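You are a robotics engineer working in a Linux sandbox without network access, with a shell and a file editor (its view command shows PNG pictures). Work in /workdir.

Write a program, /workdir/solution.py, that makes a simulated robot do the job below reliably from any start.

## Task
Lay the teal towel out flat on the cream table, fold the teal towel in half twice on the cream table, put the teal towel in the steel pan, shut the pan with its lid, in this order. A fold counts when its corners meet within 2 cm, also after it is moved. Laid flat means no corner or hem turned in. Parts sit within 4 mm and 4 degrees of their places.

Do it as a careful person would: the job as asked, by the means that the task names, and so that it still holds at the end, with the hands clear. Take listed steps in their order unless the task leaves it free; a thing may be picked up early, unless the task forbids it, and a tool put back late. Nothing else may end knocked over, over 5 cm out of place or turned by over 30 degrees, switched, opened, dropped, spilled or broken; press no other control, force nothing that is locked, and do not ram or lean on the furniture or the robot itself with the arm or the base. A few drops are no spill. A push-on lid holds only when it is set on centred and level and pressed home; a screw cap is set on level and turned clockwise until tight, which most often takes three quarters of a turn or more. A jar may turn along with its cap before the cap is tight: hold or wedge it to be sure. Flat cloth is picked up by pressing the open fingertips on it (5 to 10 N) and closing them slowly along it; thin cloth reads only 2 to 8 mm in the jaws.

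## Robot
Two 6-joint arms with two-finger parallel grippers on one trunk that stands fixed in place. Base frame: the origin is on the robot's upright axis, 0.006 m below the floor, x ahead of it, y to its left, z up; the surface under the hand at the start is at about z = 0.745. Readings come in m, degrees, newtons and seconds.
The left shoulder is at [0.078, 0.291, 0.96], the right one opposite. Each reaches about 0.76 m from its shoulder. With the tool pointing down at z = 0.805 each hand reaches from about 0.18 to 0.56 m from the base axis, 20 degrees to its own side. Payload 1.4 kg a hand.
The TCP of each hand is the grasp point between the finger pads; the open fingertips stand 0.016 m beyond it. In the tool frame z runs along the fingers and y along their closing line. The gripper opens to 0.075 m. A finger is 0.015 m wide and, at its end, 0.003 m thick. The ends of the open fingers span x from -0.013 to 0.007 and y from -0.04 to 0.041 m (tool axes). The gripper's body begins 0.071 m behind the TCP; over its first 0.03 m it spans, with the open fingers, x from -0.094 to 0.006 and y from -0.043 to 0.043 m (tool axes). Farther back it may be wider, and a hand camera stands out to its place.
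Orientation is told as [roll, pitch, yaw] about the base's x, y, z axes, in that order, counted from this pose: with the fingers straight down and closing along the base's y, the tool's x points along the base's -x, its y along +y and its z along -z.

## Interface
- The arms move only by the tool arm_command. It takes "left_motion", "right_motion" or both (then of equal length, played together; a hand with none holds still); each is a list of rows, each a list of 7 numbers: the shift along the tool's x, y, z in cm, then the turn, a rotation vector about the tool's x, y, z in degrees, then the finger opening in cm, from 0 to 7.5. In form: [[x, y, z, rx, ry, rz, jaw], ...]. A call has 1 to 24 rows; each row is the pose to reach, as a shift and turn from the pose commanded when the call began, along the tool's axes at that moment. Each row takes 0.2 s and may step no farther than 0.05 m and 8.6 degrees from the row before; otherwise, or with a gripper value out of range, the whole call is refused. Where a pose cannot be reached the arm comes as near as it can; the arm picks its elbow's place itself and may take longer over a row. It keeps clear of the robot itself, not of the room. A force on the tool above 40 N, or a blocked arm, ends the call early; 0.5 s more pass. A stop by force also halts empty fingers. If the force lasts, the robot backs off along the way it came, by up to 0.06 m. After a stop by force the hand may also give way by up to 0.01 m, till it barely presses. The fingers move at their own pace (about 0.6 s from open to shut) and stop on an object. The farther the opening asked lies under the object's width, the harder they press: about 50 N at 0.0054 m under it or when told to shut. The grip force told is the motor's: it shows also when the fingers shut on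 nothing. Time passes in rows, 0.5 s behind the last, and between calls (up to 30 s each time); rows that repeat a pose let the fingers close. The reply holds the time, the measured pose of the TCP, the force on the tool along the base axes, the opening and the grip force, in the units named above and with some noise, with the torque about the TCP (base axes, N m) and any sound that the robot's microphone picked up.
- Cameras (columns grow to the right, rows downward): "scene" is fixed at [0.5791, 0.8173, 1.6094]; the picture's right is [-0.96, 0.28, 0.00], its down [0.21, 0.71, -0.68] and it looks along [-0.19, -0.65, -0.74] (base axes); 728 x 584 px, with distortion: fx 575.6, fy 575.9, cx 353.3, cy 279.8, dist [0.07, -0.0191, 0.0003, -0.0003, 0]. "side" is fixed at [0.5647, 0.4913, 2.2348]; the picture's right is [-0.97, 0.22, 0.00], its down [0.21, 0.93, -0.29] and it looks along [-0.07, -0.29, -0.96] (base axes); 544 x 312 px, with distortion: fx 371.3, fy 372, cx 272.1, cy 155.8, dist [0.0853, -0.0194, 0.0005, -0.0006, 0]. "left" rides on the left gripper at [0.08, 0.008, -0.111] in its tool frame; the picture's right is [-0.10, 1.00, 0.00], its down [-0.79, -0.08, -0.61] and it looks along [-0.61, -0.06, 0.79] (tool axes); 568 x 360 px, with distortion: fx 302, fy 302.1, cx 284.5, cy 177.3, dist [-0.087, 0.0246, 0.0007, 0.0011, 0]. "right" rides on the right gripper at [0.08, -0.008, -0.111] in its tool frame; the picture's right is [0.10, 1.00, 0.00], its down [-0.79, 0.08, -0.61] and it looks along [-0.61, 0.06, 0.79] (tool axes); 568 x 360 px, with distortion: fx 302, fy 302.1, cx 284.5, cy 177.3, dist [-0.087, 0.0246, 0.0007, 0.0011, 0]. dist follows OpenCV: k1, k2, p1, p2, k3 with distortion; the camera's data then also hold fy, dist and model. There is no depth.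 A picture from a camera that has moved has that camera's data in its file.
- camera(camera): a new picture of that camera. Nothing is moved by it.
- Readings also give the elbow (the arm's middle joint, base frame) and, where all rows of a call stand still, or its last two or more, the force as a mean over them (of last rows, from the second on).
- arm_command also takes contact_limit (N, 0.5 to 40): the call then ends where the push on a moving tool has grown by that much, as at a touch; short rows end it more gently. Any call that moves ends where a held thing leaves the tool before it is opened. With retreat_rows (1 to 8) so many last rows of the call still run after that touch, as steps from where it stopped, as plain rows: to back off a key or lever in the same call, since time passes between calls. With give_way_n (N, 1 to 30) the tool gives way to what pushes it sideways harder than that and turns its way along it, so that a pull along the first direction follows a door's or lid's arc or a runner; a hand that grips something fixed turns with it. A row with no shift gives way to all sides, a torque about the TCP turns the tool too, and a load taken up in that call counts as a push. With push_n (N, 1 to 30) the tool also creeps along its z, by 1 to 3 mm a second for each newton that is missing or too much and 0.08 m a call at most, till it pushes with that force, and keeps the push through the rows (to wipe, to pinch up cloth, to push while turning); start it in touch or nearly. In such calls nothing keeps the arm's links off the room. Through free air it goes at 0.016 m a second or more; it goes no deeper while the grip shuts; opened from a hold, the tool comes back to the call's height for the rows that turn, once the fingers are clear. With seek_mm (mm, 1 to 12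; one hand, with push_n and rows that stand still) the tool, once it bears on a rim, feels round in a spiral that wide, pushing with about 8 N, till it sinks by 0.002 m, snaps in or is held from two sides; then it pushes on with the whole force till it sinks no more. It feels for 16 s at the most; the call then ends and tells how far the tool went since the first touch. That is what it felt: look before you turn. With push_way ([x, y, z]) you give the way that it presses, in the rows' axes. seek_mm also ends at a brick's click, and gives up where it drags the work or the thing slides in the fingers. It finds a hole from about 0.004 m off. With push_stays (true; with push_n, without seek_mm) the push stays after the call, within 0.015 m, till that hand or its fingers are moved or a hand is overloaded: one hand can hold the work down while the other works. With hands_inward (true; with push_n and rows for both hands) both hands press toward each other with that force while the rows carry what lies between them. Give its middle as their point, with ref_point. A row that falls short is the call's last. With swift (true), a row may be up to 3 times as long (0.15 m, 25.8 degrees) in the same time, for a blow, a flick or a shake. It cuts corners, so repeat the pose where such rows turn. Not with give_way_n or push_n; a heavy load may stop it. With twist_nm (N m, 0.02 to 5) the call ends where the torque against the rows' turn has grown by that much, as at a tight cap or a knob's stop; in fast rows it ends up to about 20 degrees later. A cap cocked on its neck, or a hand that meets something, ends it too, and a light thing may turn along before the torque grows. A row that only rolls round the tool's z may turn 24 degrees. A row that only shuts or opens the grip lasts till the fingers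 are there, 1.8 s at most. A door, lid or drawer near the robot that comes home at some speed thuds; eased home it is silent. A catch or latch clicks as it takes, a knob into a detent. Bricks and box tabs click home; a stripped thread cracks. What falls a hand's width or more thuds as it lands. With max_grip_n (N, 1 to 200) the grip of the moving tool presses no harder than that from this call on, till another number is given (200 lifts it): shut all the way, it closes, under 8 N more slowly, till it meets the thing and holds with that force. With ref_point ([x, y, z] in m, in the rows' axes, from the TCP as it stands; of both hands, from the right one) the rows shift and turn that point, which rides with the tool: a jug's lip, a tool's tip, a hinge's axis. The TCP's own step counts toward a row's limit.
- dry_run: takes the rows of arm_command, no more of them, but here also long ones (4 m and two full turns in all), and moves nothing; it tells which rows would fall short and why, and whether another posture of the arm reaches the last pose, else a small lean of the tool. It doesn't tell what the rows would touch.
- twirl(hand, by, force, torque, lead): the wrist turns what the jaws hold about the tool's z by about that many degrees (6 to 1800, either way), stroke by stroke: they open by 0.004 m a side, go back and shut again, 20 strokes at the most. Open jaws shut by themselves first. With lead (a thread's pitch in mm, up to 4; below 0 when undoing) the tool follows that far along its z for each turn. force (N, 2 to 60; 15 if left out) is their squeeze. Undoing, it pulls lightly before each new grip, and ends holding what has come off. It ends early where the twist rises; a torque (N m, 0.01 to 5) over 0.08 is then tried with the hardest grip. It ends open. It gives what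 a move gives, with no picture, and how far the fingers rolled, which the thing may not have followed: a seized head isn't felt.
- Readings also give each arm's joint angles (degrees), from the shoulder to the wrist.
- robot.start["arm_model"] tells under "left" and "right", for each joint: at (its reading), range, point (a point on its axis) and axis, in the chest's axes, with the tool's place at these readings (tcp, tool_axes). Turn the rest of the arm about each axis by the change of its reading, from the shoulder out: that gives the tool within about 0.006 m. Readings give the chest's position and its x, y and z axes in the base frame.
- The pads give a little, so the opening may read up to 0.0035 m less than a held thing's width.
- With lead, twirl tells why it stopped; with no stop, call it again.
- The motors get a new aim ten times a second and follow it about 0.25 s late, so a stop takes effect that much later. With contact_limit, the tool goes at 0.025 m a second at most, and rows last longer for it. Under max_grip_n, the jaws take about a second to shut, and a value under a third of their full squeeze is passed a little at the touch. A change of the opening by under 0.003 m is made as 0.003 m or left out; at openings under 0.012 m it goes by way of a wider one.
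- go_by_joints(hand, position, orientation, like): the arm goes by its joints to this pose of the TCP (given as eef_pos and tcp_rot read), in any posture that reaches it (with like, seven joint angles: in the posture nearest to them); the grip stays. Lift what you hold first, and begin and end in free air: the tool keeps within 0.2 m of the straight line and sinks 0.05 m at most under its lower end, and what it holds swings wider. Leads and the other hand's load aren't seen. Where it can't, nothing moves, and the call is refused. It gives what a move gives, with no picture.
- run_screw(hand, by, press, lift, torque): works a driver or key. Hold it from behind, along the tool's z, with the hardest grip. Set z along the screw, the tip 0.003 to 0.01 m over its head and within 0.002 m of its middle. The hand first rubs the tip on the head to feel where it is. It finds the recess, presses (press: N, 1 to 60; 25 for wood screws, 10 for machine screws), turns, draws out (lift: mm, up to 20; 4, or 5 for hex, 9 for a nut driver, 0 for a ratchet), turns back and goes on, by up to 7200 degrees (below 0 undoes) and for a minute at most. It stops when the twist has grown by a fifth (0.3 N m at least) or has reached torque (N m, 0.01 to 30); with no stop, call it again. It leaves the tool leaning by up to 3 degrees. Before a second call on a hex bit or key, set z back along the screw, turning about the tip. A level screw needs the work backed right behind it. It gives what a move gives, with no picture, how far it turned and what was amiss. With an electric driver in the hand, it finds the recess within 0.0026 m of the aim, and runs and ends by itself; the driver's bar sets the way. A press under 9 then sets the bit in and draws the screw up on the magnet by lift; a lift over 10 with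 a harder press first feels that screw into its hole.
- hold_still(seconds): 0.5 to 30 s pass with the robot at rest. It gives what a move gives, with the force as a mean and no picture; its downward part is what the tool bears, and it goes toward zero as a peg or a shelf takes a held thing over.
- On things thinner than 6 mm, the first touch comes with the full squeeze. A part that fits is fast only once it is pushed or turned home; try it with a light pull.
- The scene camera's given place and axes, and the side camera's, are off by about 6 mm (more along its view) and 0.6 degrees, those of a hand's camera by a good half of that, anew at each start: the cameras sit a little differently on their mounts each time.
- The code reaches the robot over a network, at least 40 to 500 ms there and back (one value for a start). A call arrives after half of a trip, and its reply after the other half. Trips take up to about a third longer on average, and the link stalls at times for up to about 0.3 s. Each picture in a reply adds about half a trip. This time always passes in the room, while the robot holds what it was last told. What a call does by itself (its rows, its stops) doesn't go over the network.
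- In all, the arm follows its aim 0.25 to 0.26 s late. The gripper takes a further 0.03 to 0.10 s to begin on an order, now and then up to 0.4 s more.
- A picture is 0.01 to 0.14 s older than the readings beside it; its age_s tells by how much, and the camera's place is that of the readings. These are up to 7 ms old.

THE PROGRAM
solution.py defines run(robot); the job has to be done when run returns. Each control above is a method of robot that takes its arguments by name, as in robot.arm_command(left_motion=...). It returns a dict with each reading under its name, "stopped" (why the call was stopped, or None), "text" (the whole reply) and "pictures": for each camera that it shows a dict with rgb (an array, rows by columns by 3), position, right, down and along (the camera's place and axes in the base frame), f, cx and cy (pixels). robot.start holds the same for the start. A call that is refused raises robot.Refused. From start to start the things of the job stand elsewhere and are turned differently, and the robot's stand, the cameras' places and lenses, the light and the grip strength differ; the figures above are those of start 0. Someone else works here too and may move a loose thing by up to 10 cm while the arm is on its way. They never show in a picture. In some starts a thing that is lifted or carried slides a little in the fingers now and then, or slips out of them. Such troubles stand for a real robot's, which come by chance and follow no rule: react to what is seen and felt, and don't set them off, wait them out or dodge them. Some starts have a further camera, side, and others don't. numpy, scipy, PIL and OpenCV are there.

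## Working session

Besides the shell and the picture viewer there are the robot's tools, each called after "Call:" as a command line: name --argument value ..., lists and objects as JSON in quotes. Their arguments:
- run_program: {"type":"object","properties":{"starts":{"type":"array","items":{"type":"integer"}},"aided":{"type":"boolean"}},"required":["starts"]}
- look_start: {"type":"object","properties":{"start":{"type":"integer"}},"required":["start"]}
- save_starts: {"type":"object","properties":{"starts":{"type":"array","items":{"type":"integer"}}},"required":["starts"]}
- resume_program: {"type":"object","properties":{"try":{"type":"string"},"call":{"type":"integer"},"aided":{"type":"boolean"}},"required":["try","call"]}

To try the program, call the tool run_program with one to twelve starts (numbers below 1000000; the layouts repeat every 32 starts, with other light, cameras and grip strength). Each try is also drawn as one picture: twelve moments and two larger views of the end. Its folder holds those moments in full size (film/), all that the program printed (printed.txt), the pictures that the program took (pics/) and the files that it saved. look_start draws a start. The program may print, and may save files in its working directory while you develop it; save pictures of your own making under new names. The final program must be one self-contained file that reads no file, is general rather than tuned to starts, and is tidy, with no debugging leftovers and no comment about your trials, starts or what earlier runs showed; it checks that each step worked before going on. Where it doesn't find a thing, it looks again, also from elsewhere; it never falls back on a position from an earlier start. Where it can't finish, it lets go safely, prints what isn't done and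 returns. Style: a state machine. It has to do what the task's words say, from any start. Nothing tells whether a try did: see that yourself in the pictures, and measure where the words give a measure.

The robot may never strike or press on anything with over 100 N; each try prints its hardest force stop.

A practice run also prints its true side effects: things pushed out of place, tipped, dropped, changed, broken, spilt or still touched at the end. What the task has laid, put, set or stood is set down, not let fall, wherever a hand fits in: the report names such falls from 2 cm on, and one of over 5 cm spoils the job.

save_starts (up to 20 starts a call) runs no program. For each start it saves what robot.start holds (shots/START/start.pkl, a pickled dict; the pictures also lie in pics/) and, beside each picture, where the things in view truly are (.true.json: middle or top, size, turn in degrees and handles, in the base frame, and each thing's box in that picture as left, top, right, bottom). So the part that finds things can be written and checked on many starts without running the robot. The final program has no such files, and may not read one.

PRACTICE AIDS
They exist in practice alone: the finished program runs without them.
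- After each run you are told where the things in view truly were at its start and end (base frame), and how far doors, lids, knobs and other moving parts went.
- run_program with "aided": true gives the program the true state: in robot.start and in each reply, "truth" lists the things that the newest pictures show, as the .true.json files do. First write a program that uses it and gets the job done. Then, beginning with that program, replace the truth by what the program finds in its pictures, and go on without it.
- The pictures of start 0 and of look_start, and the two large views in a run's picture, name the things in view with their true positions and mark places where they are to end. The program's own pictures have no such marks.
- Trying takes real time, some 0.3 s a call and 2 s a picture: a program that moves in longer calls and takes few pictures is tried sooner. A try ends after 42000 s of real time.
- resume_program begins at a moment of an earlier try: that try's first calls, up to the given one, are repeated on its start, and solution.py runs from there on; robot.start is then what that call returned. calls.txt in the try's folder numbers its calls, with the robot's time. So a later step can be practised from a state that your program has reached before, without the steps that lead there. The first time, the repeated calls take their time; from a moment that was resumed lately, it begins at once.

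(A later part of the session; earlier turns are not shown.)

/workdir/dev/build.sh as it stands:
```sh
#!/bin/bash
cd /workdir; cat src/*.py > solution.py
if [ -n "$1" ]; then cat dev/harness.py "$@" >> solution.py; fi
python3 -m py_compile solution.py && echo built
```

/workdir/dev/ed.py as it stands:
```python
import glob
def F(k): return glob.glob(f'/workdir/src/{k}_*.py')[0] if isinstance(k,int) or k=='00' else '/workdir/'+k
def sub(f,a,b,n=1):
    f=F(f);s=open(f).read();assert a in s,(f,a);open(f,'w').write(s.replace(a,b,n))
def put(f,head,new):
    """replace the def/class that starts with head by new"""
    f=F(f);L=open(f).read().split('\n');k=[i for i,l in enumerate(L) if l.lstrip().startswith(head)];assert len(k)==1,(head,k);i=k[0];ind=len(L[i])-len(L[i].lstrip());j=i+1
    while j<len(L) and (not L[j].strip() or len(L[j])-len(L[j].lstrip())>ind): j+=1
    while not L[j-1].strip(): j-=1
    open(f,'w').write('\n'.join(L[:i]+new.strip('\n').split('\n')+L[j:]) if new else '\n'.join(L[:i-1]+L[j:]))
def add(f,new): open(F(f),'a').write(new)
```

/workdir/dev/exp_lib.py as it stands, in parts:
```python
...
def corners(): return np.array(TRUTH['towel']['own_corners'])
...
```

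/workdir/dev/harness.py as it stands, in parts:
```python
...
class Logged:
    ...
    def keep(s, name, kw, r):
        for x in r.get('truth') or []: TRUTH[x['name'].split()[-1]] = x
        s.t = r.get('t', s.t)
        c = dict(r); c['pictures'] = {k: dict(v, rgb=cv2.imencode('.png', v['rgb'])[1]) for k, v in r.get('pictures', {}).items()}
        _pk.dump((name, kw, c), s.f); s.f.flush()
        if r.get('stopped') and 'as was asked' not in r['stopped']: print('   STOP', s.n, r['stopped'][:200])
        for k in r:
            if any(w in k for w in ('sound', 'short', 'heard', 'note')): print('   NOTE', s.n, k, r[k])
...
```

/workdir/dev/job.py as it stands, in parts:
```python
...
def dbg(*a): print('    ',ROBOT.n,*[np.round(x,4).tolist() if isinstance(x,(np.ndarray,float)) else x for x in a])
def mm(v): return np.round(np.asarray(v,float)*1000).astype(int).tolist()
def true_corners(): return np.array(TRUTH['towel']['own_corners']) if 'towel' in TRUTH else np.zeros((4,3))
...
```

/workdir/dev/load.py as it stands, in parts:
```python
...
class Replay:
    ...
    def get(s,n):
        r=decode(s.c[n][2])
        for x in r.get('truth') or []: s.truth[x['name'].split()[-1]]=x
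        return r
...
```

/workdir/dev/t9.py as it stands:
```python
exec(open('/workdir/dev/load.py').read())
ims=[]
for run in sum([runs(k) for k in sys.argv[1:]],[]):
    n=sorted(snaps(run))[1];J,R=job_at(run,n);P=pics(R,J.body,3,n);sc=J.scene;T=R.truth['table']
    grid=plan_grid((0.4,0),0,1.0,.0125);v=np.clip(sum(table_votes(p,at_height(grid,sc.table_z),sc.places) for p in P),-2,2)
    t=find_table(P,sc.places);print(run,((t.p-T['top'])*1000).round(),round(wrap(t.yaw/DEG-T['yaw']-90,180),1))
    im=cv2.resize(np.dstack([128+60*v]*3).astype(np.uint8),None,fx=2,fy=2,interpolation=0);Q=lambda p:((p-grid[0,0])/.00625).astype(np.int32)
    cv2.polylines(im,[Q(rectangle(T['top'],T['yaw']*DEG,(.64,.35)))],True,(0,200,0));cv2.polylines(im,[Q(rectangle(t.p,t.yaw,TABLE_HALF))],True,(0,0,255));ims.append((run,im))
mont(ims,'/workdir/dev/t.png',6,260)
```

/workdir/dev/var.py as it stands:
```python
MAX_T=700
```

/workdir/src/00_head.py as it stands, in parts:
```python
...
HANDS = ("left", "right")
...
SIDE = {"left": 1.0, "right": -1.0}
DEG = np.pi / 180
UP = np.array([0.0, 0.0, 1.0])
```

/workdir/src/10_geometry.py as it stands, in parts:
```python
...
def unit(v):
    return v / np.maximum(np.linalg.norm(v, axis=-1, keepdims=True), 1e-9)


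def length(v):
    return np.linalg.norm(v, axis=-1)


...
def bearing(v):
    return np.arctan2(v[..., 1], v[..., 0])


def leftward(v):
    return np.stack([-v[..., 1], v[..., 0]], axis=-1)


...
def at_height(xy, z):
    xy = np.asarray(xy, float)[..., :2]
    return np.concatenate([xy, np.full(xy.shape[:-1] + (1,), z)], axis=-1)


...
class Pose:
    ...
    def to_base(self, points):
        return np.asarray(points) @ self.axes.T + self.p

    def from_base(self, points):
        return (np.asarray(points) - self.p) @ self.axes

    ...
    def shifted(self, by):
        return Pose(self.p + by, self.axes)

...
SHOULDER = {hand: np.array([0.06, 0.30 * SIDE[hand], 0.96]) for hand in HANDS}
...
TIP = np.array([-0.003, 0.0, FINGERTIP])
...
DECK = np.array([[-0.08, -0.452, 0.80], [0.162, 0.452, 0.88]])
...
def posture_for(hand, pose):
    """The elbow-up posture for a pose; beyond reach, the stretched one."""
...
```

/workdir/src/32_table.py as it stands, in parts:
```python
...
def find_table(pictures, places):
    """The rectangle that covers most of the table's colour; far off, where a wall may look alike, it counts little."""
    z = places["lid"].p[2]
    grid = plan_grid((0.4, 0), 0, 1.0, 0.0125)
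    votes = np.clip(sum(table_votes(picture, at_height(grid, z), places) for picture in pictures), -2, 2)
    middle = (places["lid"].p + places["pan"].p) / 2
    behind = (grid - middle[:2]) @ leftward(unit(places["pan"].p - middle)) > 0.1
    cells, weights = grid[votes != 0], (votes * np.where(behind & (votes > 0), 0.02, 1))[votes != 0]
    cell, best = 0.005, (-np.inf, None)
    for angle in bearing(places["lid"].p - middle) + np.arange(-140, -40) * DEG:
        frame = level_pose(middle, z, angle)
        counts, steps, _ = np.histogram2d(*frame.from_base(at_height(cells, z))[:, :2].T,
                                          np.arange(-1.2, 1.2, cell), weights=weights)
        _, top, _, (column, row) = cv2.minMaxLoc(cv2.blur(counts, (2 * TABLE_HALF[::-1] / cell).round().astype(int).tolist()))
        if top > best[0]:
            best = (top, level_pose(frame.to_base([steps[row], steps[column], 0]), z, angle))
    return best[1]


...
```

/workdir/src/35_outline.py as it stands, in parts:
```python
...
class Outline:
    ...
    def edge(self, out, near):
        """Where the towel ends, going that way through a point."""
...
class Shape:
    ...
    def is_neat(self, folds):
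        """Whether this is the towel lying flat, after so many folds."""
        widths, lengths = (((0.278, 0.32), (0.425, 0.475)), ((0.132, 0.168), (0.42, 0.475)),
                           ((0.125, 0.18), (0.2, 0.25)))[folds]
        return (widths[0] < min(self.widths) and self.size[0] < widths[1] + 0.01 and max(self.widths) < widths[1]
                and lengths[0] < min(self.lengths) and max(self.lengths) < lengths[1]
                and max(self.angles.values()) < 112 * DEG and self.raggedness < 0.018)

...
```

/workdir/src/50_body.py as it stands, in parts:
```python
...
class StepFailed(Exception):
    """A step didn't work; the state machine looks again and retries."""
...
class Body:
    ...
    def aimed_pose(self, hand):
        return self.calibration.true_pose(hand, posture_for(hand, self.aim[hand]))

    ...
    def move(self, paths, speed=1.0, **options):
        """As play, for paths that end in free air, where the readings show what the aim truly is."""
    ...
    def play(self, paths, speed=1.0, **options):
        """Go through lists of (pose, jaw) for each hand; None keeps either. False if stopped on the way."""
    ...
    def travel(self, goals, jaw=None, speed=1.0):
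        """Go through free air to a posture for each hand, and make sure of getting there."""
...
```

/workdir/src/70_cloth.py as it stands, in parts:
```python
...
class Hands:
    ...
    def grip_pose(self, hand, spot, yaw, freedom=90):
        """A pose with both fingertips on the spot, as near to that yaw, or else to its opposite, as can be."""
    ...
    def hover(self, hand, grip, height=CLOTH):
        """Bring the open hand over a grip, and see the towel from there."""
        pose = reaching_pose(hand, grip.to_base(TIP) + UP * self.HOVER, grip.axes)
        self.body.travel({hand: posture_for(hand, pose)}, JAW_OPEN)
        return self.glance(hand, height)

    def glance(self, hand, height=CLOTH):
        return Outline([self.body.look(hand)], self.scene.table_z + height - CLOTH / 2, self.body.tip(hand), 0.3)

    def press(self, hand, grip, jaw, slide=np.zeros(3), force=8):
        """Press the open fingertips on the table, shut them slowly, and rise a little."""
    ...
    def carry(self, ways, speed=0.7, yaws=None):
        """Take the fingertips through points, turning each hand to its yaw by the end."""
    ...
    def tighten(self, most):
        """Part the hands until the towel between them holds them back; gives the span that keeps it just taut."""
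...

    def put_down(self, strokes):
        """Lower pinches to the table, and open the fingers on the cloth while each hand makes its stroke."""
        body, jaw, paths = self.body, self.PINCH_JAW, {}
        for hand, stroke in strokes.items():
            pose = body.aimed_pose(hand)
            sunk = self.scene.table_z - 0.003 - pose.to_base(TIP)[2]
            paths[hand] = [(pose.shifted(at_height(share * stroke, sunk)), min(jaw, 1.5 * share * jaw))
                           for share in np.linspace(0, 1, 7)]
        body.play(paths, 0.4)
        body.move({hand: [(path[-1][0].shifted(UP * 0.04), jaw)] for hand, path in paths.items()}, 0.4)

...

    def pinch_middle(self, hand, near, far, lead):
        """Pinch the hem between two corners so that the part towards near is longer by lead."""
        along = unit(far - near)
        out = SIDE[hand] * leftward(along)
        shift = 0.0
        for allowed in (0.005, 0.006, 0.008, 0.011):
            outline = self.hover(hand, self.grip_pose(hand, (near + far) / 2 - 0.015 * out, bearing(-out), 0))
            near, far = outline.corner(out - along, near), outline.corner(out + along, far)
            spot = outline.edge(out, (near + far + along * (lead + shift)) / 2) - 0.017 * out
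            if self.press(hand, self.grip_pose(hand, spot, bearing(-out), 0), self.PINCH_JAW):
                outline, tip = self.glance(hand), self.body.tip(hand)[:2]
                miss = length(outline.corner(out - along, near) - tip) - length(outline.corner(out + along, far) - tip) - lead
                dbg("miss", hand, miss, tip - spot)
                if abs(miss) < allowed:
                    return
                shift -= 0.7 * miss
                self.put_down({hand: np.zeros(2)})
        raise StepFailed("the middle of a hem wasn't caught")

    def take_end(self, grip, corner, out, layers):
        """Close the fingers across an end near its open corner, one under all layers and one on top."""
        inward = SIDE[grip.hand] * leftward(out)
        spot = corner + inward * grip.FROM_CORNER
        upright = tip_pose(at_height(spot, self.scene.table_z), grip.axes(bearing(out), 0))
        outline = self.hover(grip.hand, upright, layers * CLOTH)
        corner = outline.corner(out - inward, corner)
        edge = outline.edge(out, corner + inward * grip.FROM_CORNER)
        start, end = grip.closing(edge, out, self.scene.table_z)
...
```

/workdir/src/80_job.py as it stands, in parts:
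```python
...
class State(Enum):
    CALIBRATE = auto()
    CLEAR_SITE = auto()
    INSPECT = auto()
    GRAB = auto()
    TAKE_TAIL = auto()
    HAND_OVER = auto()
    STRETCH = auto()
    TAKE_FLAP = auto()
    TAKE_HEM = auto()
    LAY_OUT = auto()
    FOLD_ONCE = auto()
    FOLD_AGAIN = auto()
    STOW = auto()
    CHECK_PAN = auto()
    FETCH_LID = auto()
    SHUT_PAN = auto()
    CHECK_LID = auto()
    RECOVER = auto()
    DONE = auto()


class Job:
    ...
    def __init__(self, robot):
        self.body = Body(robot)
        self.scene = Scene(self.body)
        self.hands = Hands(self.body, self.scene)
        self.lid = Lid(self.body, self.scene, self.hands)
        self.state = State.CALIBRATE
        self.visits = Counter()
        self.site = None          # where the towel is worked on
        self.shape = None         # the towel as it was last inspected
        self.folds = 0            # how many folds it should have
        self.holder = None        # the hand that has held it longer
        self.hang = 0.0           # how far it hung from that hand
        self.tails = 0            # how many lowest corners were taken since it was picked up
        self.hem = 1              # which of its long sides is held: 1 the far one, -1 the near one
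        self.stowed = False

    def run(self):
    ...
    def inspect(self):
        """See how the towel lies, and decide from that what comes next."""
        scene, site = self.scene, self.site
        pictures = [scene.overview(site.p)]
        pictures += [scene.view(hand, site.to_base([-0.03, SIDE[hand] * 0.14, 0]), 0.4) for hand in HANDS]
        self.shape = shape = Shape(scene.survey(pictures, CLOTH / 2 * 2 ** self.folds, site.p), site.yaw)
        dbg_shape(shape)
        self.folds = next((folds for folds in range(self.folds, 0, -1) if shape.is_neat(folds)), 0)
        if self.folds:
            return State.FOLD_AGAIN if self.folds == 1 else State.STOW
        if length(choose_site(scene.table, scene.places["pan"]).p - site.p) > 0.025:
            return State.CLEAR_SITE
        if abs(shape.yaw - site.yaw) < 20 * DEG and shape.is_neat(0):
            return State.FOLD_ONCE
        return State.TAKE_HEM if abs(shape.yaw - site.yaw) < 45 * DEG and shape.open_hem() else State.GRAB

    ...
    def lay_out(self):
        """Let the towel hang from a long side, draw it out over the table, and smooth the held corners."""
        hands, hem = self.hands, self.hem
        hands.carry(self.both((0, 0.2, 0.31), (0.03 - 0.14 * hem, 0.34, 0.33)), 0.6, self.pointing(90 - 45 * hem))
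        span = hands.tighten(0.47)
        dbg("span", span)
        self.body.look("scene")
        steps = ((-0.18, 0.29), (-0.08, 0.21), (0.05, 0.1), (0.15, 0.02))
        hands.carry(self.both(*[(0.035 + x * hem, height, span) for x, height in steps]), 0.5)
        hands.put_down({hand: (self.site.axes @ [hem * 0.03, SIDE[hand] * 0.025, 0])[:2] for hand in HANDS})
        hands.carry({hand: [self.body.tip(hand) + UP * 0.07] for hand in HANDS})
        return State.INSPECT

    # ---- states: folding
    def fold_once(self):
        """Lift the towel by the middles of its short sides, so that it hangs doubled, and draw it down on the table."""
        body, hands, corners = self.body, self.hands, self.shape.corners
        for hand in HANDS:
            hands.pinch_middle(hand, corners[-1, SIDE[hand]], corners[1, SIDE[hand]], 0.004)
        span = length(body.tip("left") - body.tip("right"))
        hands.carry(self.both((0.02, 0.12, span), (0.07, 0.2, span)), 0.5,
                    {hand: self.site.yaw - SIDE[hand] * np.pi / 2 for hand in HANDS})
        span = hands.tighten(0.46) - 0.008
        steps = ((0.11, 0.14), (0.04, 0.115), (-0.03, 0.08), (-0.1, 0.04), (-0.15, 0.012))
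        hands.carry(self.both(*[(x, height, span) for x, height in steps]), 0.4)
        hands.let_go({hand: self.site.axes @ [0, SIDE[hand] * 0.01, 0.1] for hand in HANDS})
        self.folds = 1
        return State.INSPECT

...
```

View /workdir/dev/t.png

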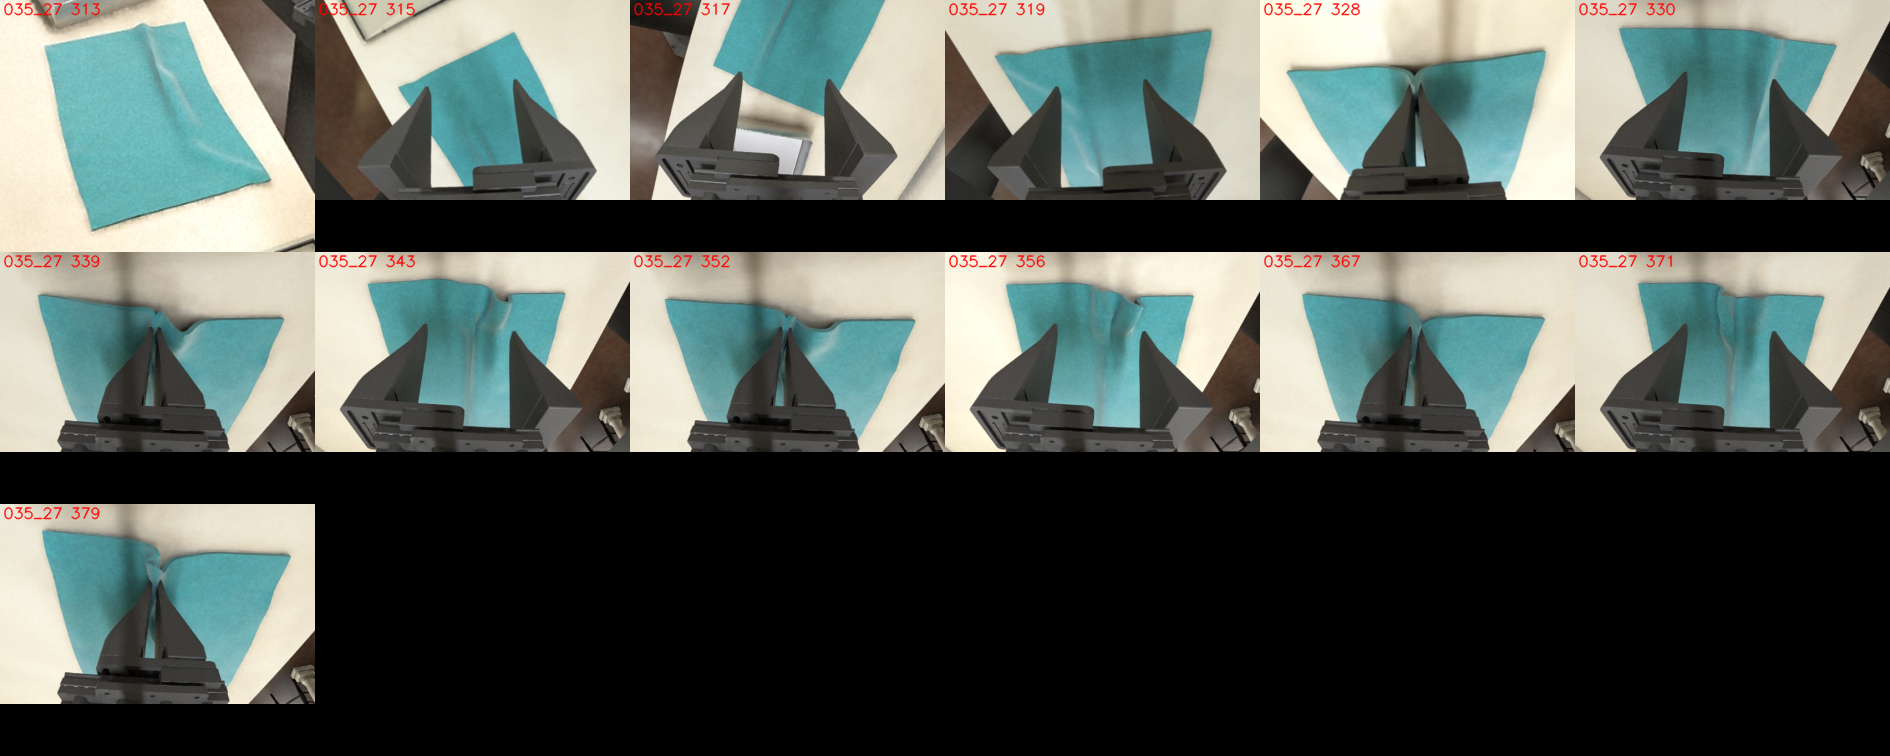

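```bash
cd /workdir && python3 - <<'E'
exec(open('/workdir/dev/ed.py').read())
sub(32,'''    middle = (places["lid"].p + places["pan"].p) / 2
''','''    votes[(votes < 0) & np.all(np.abs(grid) < DECK[1, :2] + 0.03, axis=-1)] = 0
    middle = (places["lid"].p + places["pan"].p) / 2
''')
put(70,'def pinch_middle','''
    def pinch_middle(self, hand, near, far, lead):
        """Pinch the hem between two corners so that the part towards near is longer by lead; gives the miss."""
        along = unit(far - near)
        out = SIDE[hand] * leftward(along)
        outline = self.hover(hand, self.grip_pose(hand, (near + far) / 2 - 0.015 * out, bearing(-out), 0))
        near, far = outline.corner(out - along, near), outline.corner(out + along, far)
        spot = outline.edge(out, (near + far + along * lead) / 2) - 0.017 * out
        c0 = true_corners()
        if not self.press(hand, self.grip_pose(hand, spot, bearing(-out), 0), self.PINCH_JAW):
            raise StepFailed("the fingers didn't get hold of a hem")
        tip0 = self.body.tip(hand)[:2]
        self.carry({hand: [at_height(spot, self.scene.table_z + 0.06)]}, 0.5)
        outline, tip = self.glance(hand), self.body.tip(hand)
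        halves = [length(at_height(outline.corner(out + way, corner), self.scene.table_z) - tip)
                  for way, corner in ((-along, near), (along, far))]
        k = [length(c0[:, :2] - c).argmin() for c in (near, far)]
        dbg("miss", hand, mm(halves), "true", mm(length(true_corners()[k] - tip)), "w", mm(length(far - near)), "spot", mm((spot - c0[k, :2].mean(0)) @ along), "tip", mm(tip0 - spot))
        return halves[0] - halves[1] - lead

    def smooth(self, spots, strokes):
        """Set the fingertips on these spots of the towel and draw them along."""
        for hand, spot in spots.items():
            grip = self.grip_pose(hand, spot, bearing(spot - SHOULDER[hand][:2]))
            self.body.travel({hand: posture_for(hand, grip.shifted(UP * 0.04))}, 0.01)
        self.put_down(strokes, 0.01, 0.01)
''')
put(70,'def put_down','''
    def put_down(self, strokes, first_jaw=0.0, last_jaw=PINCH_JAW):
        """Lower the fingertips onto the cloth, open them there while each hand makes its stroke, and rise."""
        body, paths = self.body, {}
        for hand, stroke in strokes.items():
            pose = body.aimed_pose(hand)
            sunk = self.scene.table_z - 0.003 - pose.to_base(TIP)[2]
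            paths[hand] = [(pose.shifted(at_height(share * stroke, sunk)), np.interp(share, (0, 0.7), (first_jaw, last_jaw)))
                           for share in np.linspace(0, 1, 7)]
        body.play(paths, 0.4)
        body.move({hand: [(path[-1][0].shifted(UP * rise), None) for rise in (0.02, 0.1)] for hand, path in paths.items()}, 0.6)
''')
sub(80,'''        hands.carry({hand: [self.body.tip(hand) + UP * 0.07] for hand in HANDS})
        return State.INSPECT
''','''        self.smoothed = False
        return State.INSPECT

    def smooth(self):
        """Draw the corners of one long side outward, which takes the last ridges out."""
        shape = self.shape
        side = 1 if self.site.from_base(at_height(shape.centre, 0))[0] < 0.01 else -1
        self.hands.smooth({hand: shape.corners[side, SIDE[hand]] - 0.022 * (side * shape.across + SIDE[hand] * shape.along) for hand in HANDS},
                          {hand: 0.035 * side * shape.across + 0.012 * SIDE[hand] * shape.along for hand in HANDS})
        self.smoothed = True
        return State.INSPECT
''')
sub(80,'''    LAY_OUT = auto()
''','''    LAY_OUT = auto()
    SMOOTH = auto()
''')
sub(80,'''        self.stowed = False
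''','''        self.smoothed = self.stowed = False
''')
sub(80,'''        if abs(shape.yaw - site.yaw) < 20 * DEG and shape.is_neat(0):
            return State.FOLD_ONCE
''','''        if abs(shape.yaw - site.yaw) < 20 * DEG:
            if not self.smoothed and shape.outline.area > 0.112 and min(shape.widths) < 0.288:
                return State.SMOOTH
            if shape.is_neat(0):
                return State.FOLD_ONCE
''')
sub(80,'span = hands.tighten(0.46) - 0.008','span = hands.tighten(0.46)')
sub('dev/harness.py',"if r.get('stopped') and 'as was asked' not in r['stopped']: print('   STOP', s.n, r['stopped'][:200])","if r.get('stopped') and 'as was asked' not in r['stopped'] and not ('push_n' in kw and 'left the tool' in r['stopped']): print('   STOP', s.n, r['stopped'].split(';')[0][11:100])")
E
python3 dev/t9.py 035; echo "MAX_T=800" > dev/var.py; dev/build.sh dev/var.py dev/job.py
```

```text
035_start0 [-12. -17.   1.] -0.2
035_start13 [-72.   6.   0.] -7.2
035_start20 [ -9. -21.  -2.] -0.5
035_start23 [-9. 14.  2.] -0.6
035_start27 [-12.  13.  -1.] 0.0
035_start5 [-15. -15.   1.] -0.2
built
```

Call:
run_program --starts '[0,5,13,20,23,27,7,10,12,17,24,31]' --aided true

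```text
start 0: the program ran to its end; ended at 839 s after 429 calls; force stops 0; side effects: face towel is still touched; picture: runs/036_start0/film.png
truly, at the start (base frame, m): teal towel middle [0.449, 0.132, 0.768], its own corners [[0.499, 0.223, 0.75], [0.488, 0.058, 0.748], [0.531, 0.117, 0.781], [0.306, 0.186, 0.748]], 26% lying open; cream table top [0.546, 0.077, 0.745], turned -91.0 degrees; steel pan top [0.512, -0.255, 0.749], turned 117.0 degrees; steel pan middle [0.512, -0.255, 0.775], turned 117.0 degrees; clear pan lid middle [0.457, 0.4, 0.765], turned -9.0 degrees
truly, at the end (base frame, m): teal towel middle [0.399, -0.065, 0.846], its own corners [[0.406, -0.147, 0.816], [0.401, 0.135, 0.782], [0.364, -0.078, 0.748], [0.365, -0.178, 1.02]], 29% lying open; cream table top [0.546, 0.077, 0.745], turned -91.0 degrees; steel pan top [0.518, -0.262, 0.749], turned 114.0 degrees; steel pan middle [0.518, -0.262, 0.775], turned 114.0 degrees; clear pan lid middle [0.371, 0.575, 0.765], turned 88.0 degrees

start 5: the program ran to its end; ended at 812 s after 420 calls; force stops 0; side effects: face towel is still touched; picture: runs/036_start5/film.png
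truly, at the start (base frame, m): teal towel middle [0.39, -0.049, 0.765], its own corners [[0.485, 0.003, 0.748], [0.389, -0.13, 0.746], [0.431, -0.076, 0.801], [0.293, 0.061, 0.746]], 26% lying open; cream table top [0.492, -0.074, 0.743], turned -100.0 degrees; steel pan top [0.372, -0.375, 0.747], turned -84.0 degrees; steel pan middle [0.372, -0.375, 0.773], turned -84.0 degrees; clear pan lid middle [0.555, 0.262, 0.763], turned 105.0 degrees
truly, at the end (base frame, m): teal towel middle [0.525, 0.046, 0.753], its own corners [[0.371, 0.141, 0.746], [0.611, -0.202, 0.746], [0.396, -0.045, 0.791], [0.556, 0.304, 0.802]], 55% lying open; cream table top [0.492, -0.074, 0.743], turned -100.0 degrees; steel pan top [0.372, -0.375, 0.747], turned -84.0 degrees; steel pan middle [0.372, -0.375, 0.773], turned -84.0 degrees; clear pan lid middle [0.399, 0.424, 0.763], turned 91.0 degrees

start 13: the program ran to its end; ended at 805 s after 424 calls; force stops 0; side effects: none; picture: runs/036_start13/film.png
truly, at the start (base frame, m): teal towel middle [0.403, -0.096, 0.769], its own corners [[0.509, -0.074, 0.752], [0.396, -0.17, 0.757], [0.444, -0.146, 0.795], [0.339, 0.039, 0.749]], 26% lying open; cream table top [0.46, -0.186, 0.746], turned -103.0 degrees; steel pan top [0.393, -0.519, 0.75], turned 102.0 degrees; steel pan middle [0.393, -0.519, 0.776], turned 102.0 degrees; clear pan lid middle [0.473, 0.18, 0.766], turned -21.0 degrees
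truly, at the end (base frame, m): teal towel middle [0.304, 0.339, 0.781], its own corners [[0.284, 0.33, 0.76], [0.323, 0.284, 0.76], [0.237, 0.325, 0.799], [0.212, 0.437, 0.742]], 21% lying open; cream table top [0.46, -0.186, 0.746], turned -103.0 degrees; steel pan top [0.393, -0.519, 0.75], turned 102.0 degrees; steel pan middle [0.393, -0.519, 0.776], turned 102.0 degrees; clear pan lid middle [0.399, 0.366, 0.766], turned 69.0 degrees

start 20: the program ran to its end; ended at 812 s after 418 calls; force stops 0; side effects: face towel is still touched; picture: runs/036_start20/film.png
truly, at the start (base frame, m): teal towel middle [0.373, 0.063, 0.757], its own corners [[0.44, 0.149, 0.74], [0.406, -0.012, 0.737], [0.422, 0.055, 0.793], [0.24, 0.125, 0.738]], 26% lying open; cream table top [0.477, 0.082, 0.735], turned -76.0 degrees; steel pan top [0.567, -0.218, 0.739], turned -179.0 degrees; steel pan middle [0.567, -0.218, 0.765], turned -179.0 degrees; clear pan lid middle [0.321, 0.413, 0.755], turned 166.0 degrees
truly, at the end (base frame, m): teal towel middle [0.389, 0.295, 0.83], its own corners [[0.394, 0.412, 1.06], [0.431, 0.285, 0.738], [0.351, 0.096, 0.767], [0.462, 0.355, 0.799]], 22% lying open; cream table top [0.477, 0.082, 0.735], turned -76.0 degrees; steel pan top [0.567, -0.218, 0.739], turned -179.0 degrees; steel pan middle [0.567, -0.218, 0.765], turned -179.0 degrees; clear pan lid middle [0.385, 0.574, 0.755], turned 99.0 degrees

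start 23: the program ran to its end; ended at 812 s after 470 calls; force stops 0; side effects: face towel is still touched; picture: runs/036_start23/film.png
truly, at the start (base frame, m): teal towel middle [0.31, -0.004, 0.767], its own corners [[0.375, 0.079, 0.749], [0.34, -0.083, 0.748], [0.366, -0.021, 0.798], [0.176, 0.063, 0.748]], 26% lying open; cream table top [0.473, -0.051, 0.745], turned -90.0 degrees; steel pan top [0.37, -0.416, 0.749], turned -87.0 degrees; steel pan middle [0.37, -0.416, 0.775], turned -87.0 degrees; clear pan lid middle [0.46, 0.363, 0.765], turned 90.0 degrees
truly, at the end (base frame, m): teal towel middle [0.37, 0.111, 0.791], its own corners [[0.356, 0.144, 0.752], [0.393, 0.199, 0.898], [0.366, 0.063, 0.748], [0.392, -0.076, 0.749]], 29% lying open; cream table top [0.473, -0.051, 0.745], turned -90.0 degrees; steel pan top [0.37, -0.416, 0.749], turned -87.0 degrees; steel pan middle [0.37, -0.416, 0.775], turned -87.0 degrees; clear pan lid middle [0.459, 0.465, 0.765], turned 90.0 degrees

start 27: the program ran to its end; ended at 802 s after 481 calls; force stops 0; side effects: none; picture: runs/036_start27/film.png
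truly, at the start (base frame, m): teal towel middle [0.54, 0.102, 0.754], its own corners [[0.628, 0.17, 0.739], [0.554, 0.024, 0.736], [0.562, 0.088, 0.799], [0.425, 0.194, 0.736]], 29% lying open; cream table top [0.622, 0.024, 0.733], turned -99.0 degrees; steel pan top [0.422, -0.379, 0.737], turned 180.0 degrees; steel pan middle [0.422, -0.379, 0.763], turned 180.0 degrees; clear pan lid middle [0.605, 0.461, 0.753], turned 82.0 degrees
truly, at the end (base frame, m): teal towel middle [0.496, 0.071, 0.737], its own corners [[0.629, 0.283, 0.736], [0.592, -0.161, 0.736], [0.336, -0.137, 0.743], [0.371, 0.308, 0.736]], 93% lying open; cream table top [0.622, 0.024, 0.733], turned -99.0 degrees; steel pan top [0.422, -0.379, 0.737], turned 180.0 degrees; steel pan middle [0.422, -0.379, 0.763], turned 180.0 degrees; clear pan lid middle [0.517, 0.526, 0.753], turned 82.0 degrees

start 7: the program ran to its end; ended at 811 s after 483 calls; force stops 0; side effects: face towel is still touched; picture: runs/036_start7/film.png
truly, at the start (base frame, m): teal towel middle [0.386, -0.153, 0.769], its own corners [[0.486, -0.11, 0.754], [0.371, -0.227, 0.751], [0.387, -0.162, 0.812], [0.295, -0.033, 0.751]], 29% lying open; cream table top [0.479, -0.13, 0.748], turned -104.0 degrees; steel pan top [0.417, -0.47, 0.752], turned 159.0 degrees; steel pan middle [0.417, -0.47, 0.778], turned 159.0 degrees; clear pan lid middle [0.438, 0.25, 0.768], turned 63.0 degrees
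truly, at the end (base frame, m): teal towel middle [0.4, -0.098, 0.834], its own corners [[0.361, -0.121, 0.799], [0.401, 0.108, 0.787], [0.356, -0.085, 0.751], [0.349, -0.198, 1.048]], 28% lying open; cream table top [0.479, -0.13, 0.748], turned -104.0 degrees; steel pan top [0.417, -0.47, 0.752], turned 159.0 degrees; steel pan middle [0.417, -0.47, 0.778], turned 159.0 degrees; clear pan lid middle [0.43, 0.421, 0.768], turned 71.0 degrees

start 10: the program ran to its end; ended at 803 s after 488 calls; force stops 0; side effects: none; picture: runs/036_start10/film.png
truly, at the start (base frame, m): teal towel middle [0.51, 0.039, 0.767], its own corners [[0.606, 0.085, 0.748], [0.495, -0.044, 0.747], [0.572, -0.012, 0.768], [0.417, 0.159, 0.747]], 25% lying open; cream table top [0.615, 0.056, 0.744], turned -96.0 degrees; steel pan top [0.453, -0.368, 0.748], turned -48.0 degrees; steel pan middle [0.453, -0.368, 0.774], turned -48.0 degrees; clear pan lid middle [0.645, 0.416, 0.764], turned -63.0 degrees
truly, at the end (base frame, m): teal towel middle [0.477, 0.168, 0.759], its own corners [[0.393, 0.249, 0.747], [0.497, -0.024, 0.747], [0.364, 0.007, 0.747], [0.408, 0.294, 0.751]], 37% lying open; cream table top [0.615, 0.056, 0.744], turned -96.0 degrees; steel pan top [0.453, -0.37, 0.748], turned -48.0 degrees; steel pan middle [0.453, -0.37, 0.774], turned -48.0 degrees; clear pan lid middle [0.485, 0.557, 0.764], turned -93.0 degrees

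start 12: the program ran to its end; ended at 802 s after 517 calls; force stops 0; side effects: none; picture: runs/036_start12/film.png
truly, at the start (base frame, m): teal towel middle [0.359, 0.009, 0.757], its own corners [[0.448, 0.074, 0.743], [0.373, -0.072, 0.739], [0.388, -0.008, 0.803], [0.244, 0.102, 0.739]], 28% lying open; cream table top [0.509, 0.016, 0.736], turned -89.0 degrees; steel pan top [0.5, -0.321, 0.74], turned -63.0 degrees; steel pan middle [0.5, -0.321, 0.766], turned -63.0 degrees; clear pan lid middle [0.411, 0.368, 0.756], turned 151.0 degrees
truly, at the end (base frame, m): teal towel middle [0.451, 0.116, 0.739], its own corners [[0.305, 0.338, 0.739], [0.303, -0.109, 0.744], [0.599, -0.105, 0.745], [0.601, 0.341, 0.739]], 100% lying open; cream table top [0.509, 0.016, 0.736], turned -89.0 degrees; steel pan top [0.502, -0.325, 0.74], turned -64.0 degrees; steel pan middle [0.502, -0.325, 0.766], turned -64.0 degrees; clear pan lid middle [0.418, 0.512, 0.756], turned 91.0 degrees

start 17: the program ran to its end; ended at 534 s after 335 calls; force stops 0; side effects: none; picture: runs/036_start17/film.png
truly, at the start (base frame, m): teal towel middle [0.447, 0.029, 0.768], its own corners [[0.547, 0.065, 0.751], [0.446, -0.044, 0.755], [0.499, -0.02, 0.782], [0.365, 0.157, 0.748]], 26% lying open; cream table top [0.481, -0.008, 0.745], turned -99.0 degrees; steel pan top [0.423, -0.362, 0.749], turned -43.0 degrees; steel pan middle [0.423, -0.362, 0.775], turned -43.0 degrees; clear pan lid middle [0.577, 0.355, 0.765], turned -15.0 degrees
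truly, at the end (base frame, m): teal towel middle [0.512, 0.112, 0.752], its own corners [[0.577, 0.374, 0.776], [0.368, 0.027, 0.762], [0.545, -0.154, 0.782], [0.356, 0.222, 0.75]], 59% lying open; cream table top [0.481, -0.008, 0.745], turned -99.0 degrees; steel pan top [0.423, -0.362, 0.749], turned -43.0 degrees; steel pan middle [0.423, -0.362, 0.775], turned -43.0 degrees; clear pan lid middle [0.38, 0.541, 0.765], turned -90.0 degrees

start 24: the program ran to its end; ended at 808 s after 427 calls; force stops 0; side effects: none; picture: runs/036_start24/film.png
truly, at the start (base frame, m): teal towel middle [0.437, -0.075, 0.753], its own corners [[0.529, -0.014, 0.739], [0.459, -0.146, 0.744], [0.478, -0.098, 0.775], [0.329, 0.025, 0.735]], 27% lying open; cream table top [0.542, -0.101, 0.732], turned -96.0 degrees; steel pan top [0.54, -0.413, 0.736], turned 85.0 degrees; steel pan middle [0.54, -0.413, 0.762], turned 85.0 degrees; clear pan lid middle [0.543, 0.237, 0.752], turned 129.0 degrees
truly, at the end (base frame, m): teal towel middle [0.561, -0.429, 0.749], its own corners [[0.453, -0.474, 0.76], [0.437, -0.465, 0.754], [0.437, -0.46, 0.739], [0.476, -0.472, 0.764]], 25% lying open; cream table top [0.542, -0.101, 0.732], turned -96.0 degrees; steel pan top [0.54, -0.413, 0.736], turned 85.0 degrees; steel pan middle [0.54, -0.413, 0.762], turned 85.0 degrees; clear pan lid middle [0.456, 0.408, 0.752], turned 84.0 degrees

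start 31: the program ran to its end; ended at 830 s after 412 calls; force stops 0; side effects: face towel is still touched; picture: runs/036_start31/film.png
truly, at the start (base frame, m): teal towel middle [0.463, -0.028, 0.762], its own corners [[0.561, 0.025, 0.745], [0.481, -0.107, 0.751], [0.488, -0.05, 0.802], [0.362, 0.075, 0.742]], 27% lying open; cream table top [0.491, -0.037, 0.739], turned -93.0 degrees; steel pan top [0.441, -0.39, 0.743], turned 159.0 degrees; steel pan middle [0.441, -0.39, 0.769], turned 159.0 degrees; clear pan lid middle [0.499, 0.315, 0.759], turned 145.0 degrees
truly, at the end (base frame, m): teal towel middle [0.428, -0.013, 0.766], its own corners [[0.453, 0.238, 0.776], [0.414, -0.156, 0.742], [0.36, -0.176, 0.872], [0.325, 0.095, 0.742]], 37% lying open; cream table top [0.491, -0.037, 0.739], turned -93.0 degrees; steel pan top [0.441, -0.39, 0.743], turned 159.0 degrees; steel pan middle [0.441, -0.39, 0.769], turned 159.0 degrees; clear pan lid middle [0.458, 0.465, 0.759], turned 93.0 degrees
```

```bash
cd /workdir; cat > dev/brief.py <<'E'
import sys,glob,re
AB=dict(CALIBRATE='cal',CLEAR_SITE='cs',INSPECT='I',GRAB='G',TAKE_TAIL='t',HAND_OVER='h',STRETCH='S',TAKE_FLAP='flap',TAKE_HEM='hem',LAY_OUT='L',SMOOTH='sm',FOLD_ONCE='F1',FOLD_AGAIN='F2',RECOVER='')
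for f in sorted(glob.glob(f'/workdir/runs/{sys.argv[1]}_*/log.txt'),key=lambda f:int(f.split('start')[1].split('/')[0])):
    o=[]
    for l in open(f):
        m=re.match(r'(\d+) t(\d+) ([A-Z_]+)',l)
        if m:o.append(AB.get(m[3],m[3].lower())+('@'+m[1] if m[3] in('FOLD_ONCE','FOLD_AGAIN','STOW','SHUT_PAN','LAY_OUT') else ''))
        elif ' shape ' in l:
            t=l.split('| ')[1].strip();o[-1]+='('+(t.split()[1] if t.startswith(('open','GAP')) else t.split(' at')[0][5:].replace(' ','') if t else l.split('area ')[1].split()[0])+')'
        elif ' span ' in l:o[-1]+=l.split()[-1][1:4]
        elif 'FAILED' in l:o.append('!'+l.split()[2]+':'+l.split()[3].split(':')[0])
        elif ' laid ' in l and 'GAP' in l:o[-1]+='('+l.split()[4]+')'
        elif ' LID ' in l:o.append(re.sub(r' \[\[.*','',l.split('LID')[1].strip()))
        elif 'Error' in l:o.append(l.strip())
    print(f.split('start')[1].split('/')[0]+':',*[x for x in o if x])
E
python3 dev/brief.py 036
```

```text
0: cal cs cs I(0.26) G t h t S.50 flap !143:sink cs I(0.59) G t S.38 h t S.37 h t S.51 flap !275:grip_pose cs I(0.59) G t S.51 flap L@357.28 I(0.45) G t h t
5: cal cs cs I(0.26) G t h t S.44 h t S.42 h t S.53 flap L@224.38 I(1.0) sm I(1.0) hem L@269 !270:guide cs I([54,10,4][-26,-41,9]) G !289:sink cs I([54,10,4][-26,-41,9]) G t h t S.44 h t S.51 flap
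7: cal cs cs I(0.29) G t h t S.39 h t S.49 flap L@174.36 I(0.9) sm !194:travel cs I(0.9) sm !210:travel cs I(0.9) sm !226:travel cs I(0.9) sm I(0.92) hem L@279.38 I(1.0) F1@296 I([10,-2,8][8,0,6]) G t S.51 flap L@397.37 I(1.0) F1@414 I([8,0,5][9,2,5]) G t
10: cal cs cs I(0.25) G t h t S.48 flap !158:travel cs I(0.58) G t S.52 flap !222:corner cs I(0.59) G t !259:guide cs I(0.26) G t !302:travel cs I(0.32) G t h t !363:sink cs I(0.41) G t !402:travel cs I(0.38) G t !443:travel cs I(0.32) G t !483:travel
12: cal cs cs I(0.28) G t h t S.48 flap L@145.33 I(0.9) sm I(0.97) hem L@187.37 I(1.0) hem L@222.37 I(0.99) sm I(1.0) F1@248 I([5,0,14][-8,6,1]) G t S.51 flap !367:corner cs I(0.59) G t S.52 flap L@447.39 I(0.99) sm I(1.0) hem L@495.39 I(1.0) sm
13: cal cs cs I(0.26) G t h t S.39 h t S.38 h t S.31 h t !198:__init__ cs I(0.21) G !216:grip_pose cs I(0.21) G !233:grip_pose cs I(0.21) G !250:grip_pose cs I(0.21) G !267:grip_pose cs I(0.21) G !284:grip_pose cs I(0.21) G !301:grip_pose cs I(0.21) G !318:grip_pose cs I(0.21) G !335:grip_pose cs I(0.21) G !352:grip_pose cs I(0.21) G !369:grip_pose cs I(0.21) G !386:grip_pose cs I(0.21) G !403:grip_pose cs I(0.21) G !420:grip_pose
17: cal cs cs I(0.26) G t h t S.49 flap L@148.38 I(1.0) sm I(1.0) F1@176 I([4,1,6][5,-2,11]) G t S.51 flap !264:corner cs I(0.59) G !283:sink !285:reaching_pose !287:reaching_pose !289:reaching_pose !291:reaching_pose !293:reaching_pose !295:reaching_pose !297:reaching_pose !299:reaching_pose !301:reaching_pose !303:reaching_pose !305:reaching_pose !307:reaching_pose !309:reaching_pose !311:reaching_pose !313:reaching_pose !315:reaching_pose !317:reaching_pose !319:reaching_pose !321:reaching_pose !323:reaching_pose !325:reaching_pose !327:reaching_pose !329:reaching_pose !330:reaching_pose !331:reaching_pose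 !332:reaching_pose !333:reaching_pose !334:reaching_pose !335:reaching_pose
20: cal cs cs I(0.26) G t h t S.52 flap L@150.38 I(1.0) F1@166 I([6,5,2][3,0,7]) G t S.49 flap L@268.39 I(0.97) sm I(1.0) hem L@317.39 I(1.0) sm I(1.0) F1@344 I([12,0,2][4,-1,8]) G t
23: cal cs cs I(0.26) G t !85:corner cs I(0.23) G t h t S.43 h t S.43 h t S.44 h t S.52 flap L@296.37 I(0.52) G t h t S.47 flap L@400 !401:guide cs I(0.14) G t !470:pinch_tip
24: cal cs cs I(0.27) G t h t S.50 flap L@149.36 I(0.89) sm I(0.99) hem L@193.38 I(1.0) sm I(1.0) F1@219 I([10,-1,6][8,-2,3]) G t S.51 flap L@324.38 I(1.0) F1@341 I([7,1,7][9,-5,1]) F2@377 I(39) stow@405(41)
27: cal cs cs I(0.29) G t h t S.48 flap L@153.38 I(0.99) sm I(1.0) hem L@203.39 I(0.94) sm I(0.93) hem L@253.38 I(0.94) sm I(0.93) hem L@303.38 I(0.93) sm I(0.93) hem L@353.39 I(0.94) sm I(0.94) hem L@403.39 I(1.0) sm I(1.0) hem L@454.38 I(0.94) sm I(0.93)
31: cal cs cs I(0.27) G t h t S.51 flap L@147.38 I(1.0) sm I(1.0) F1@173 I([9,3,4][6,2,6]) G t h t S.51 flap L@301.37 I(1.0) F1@317 I([11,3,3][7,-1,6]) G t h t
```

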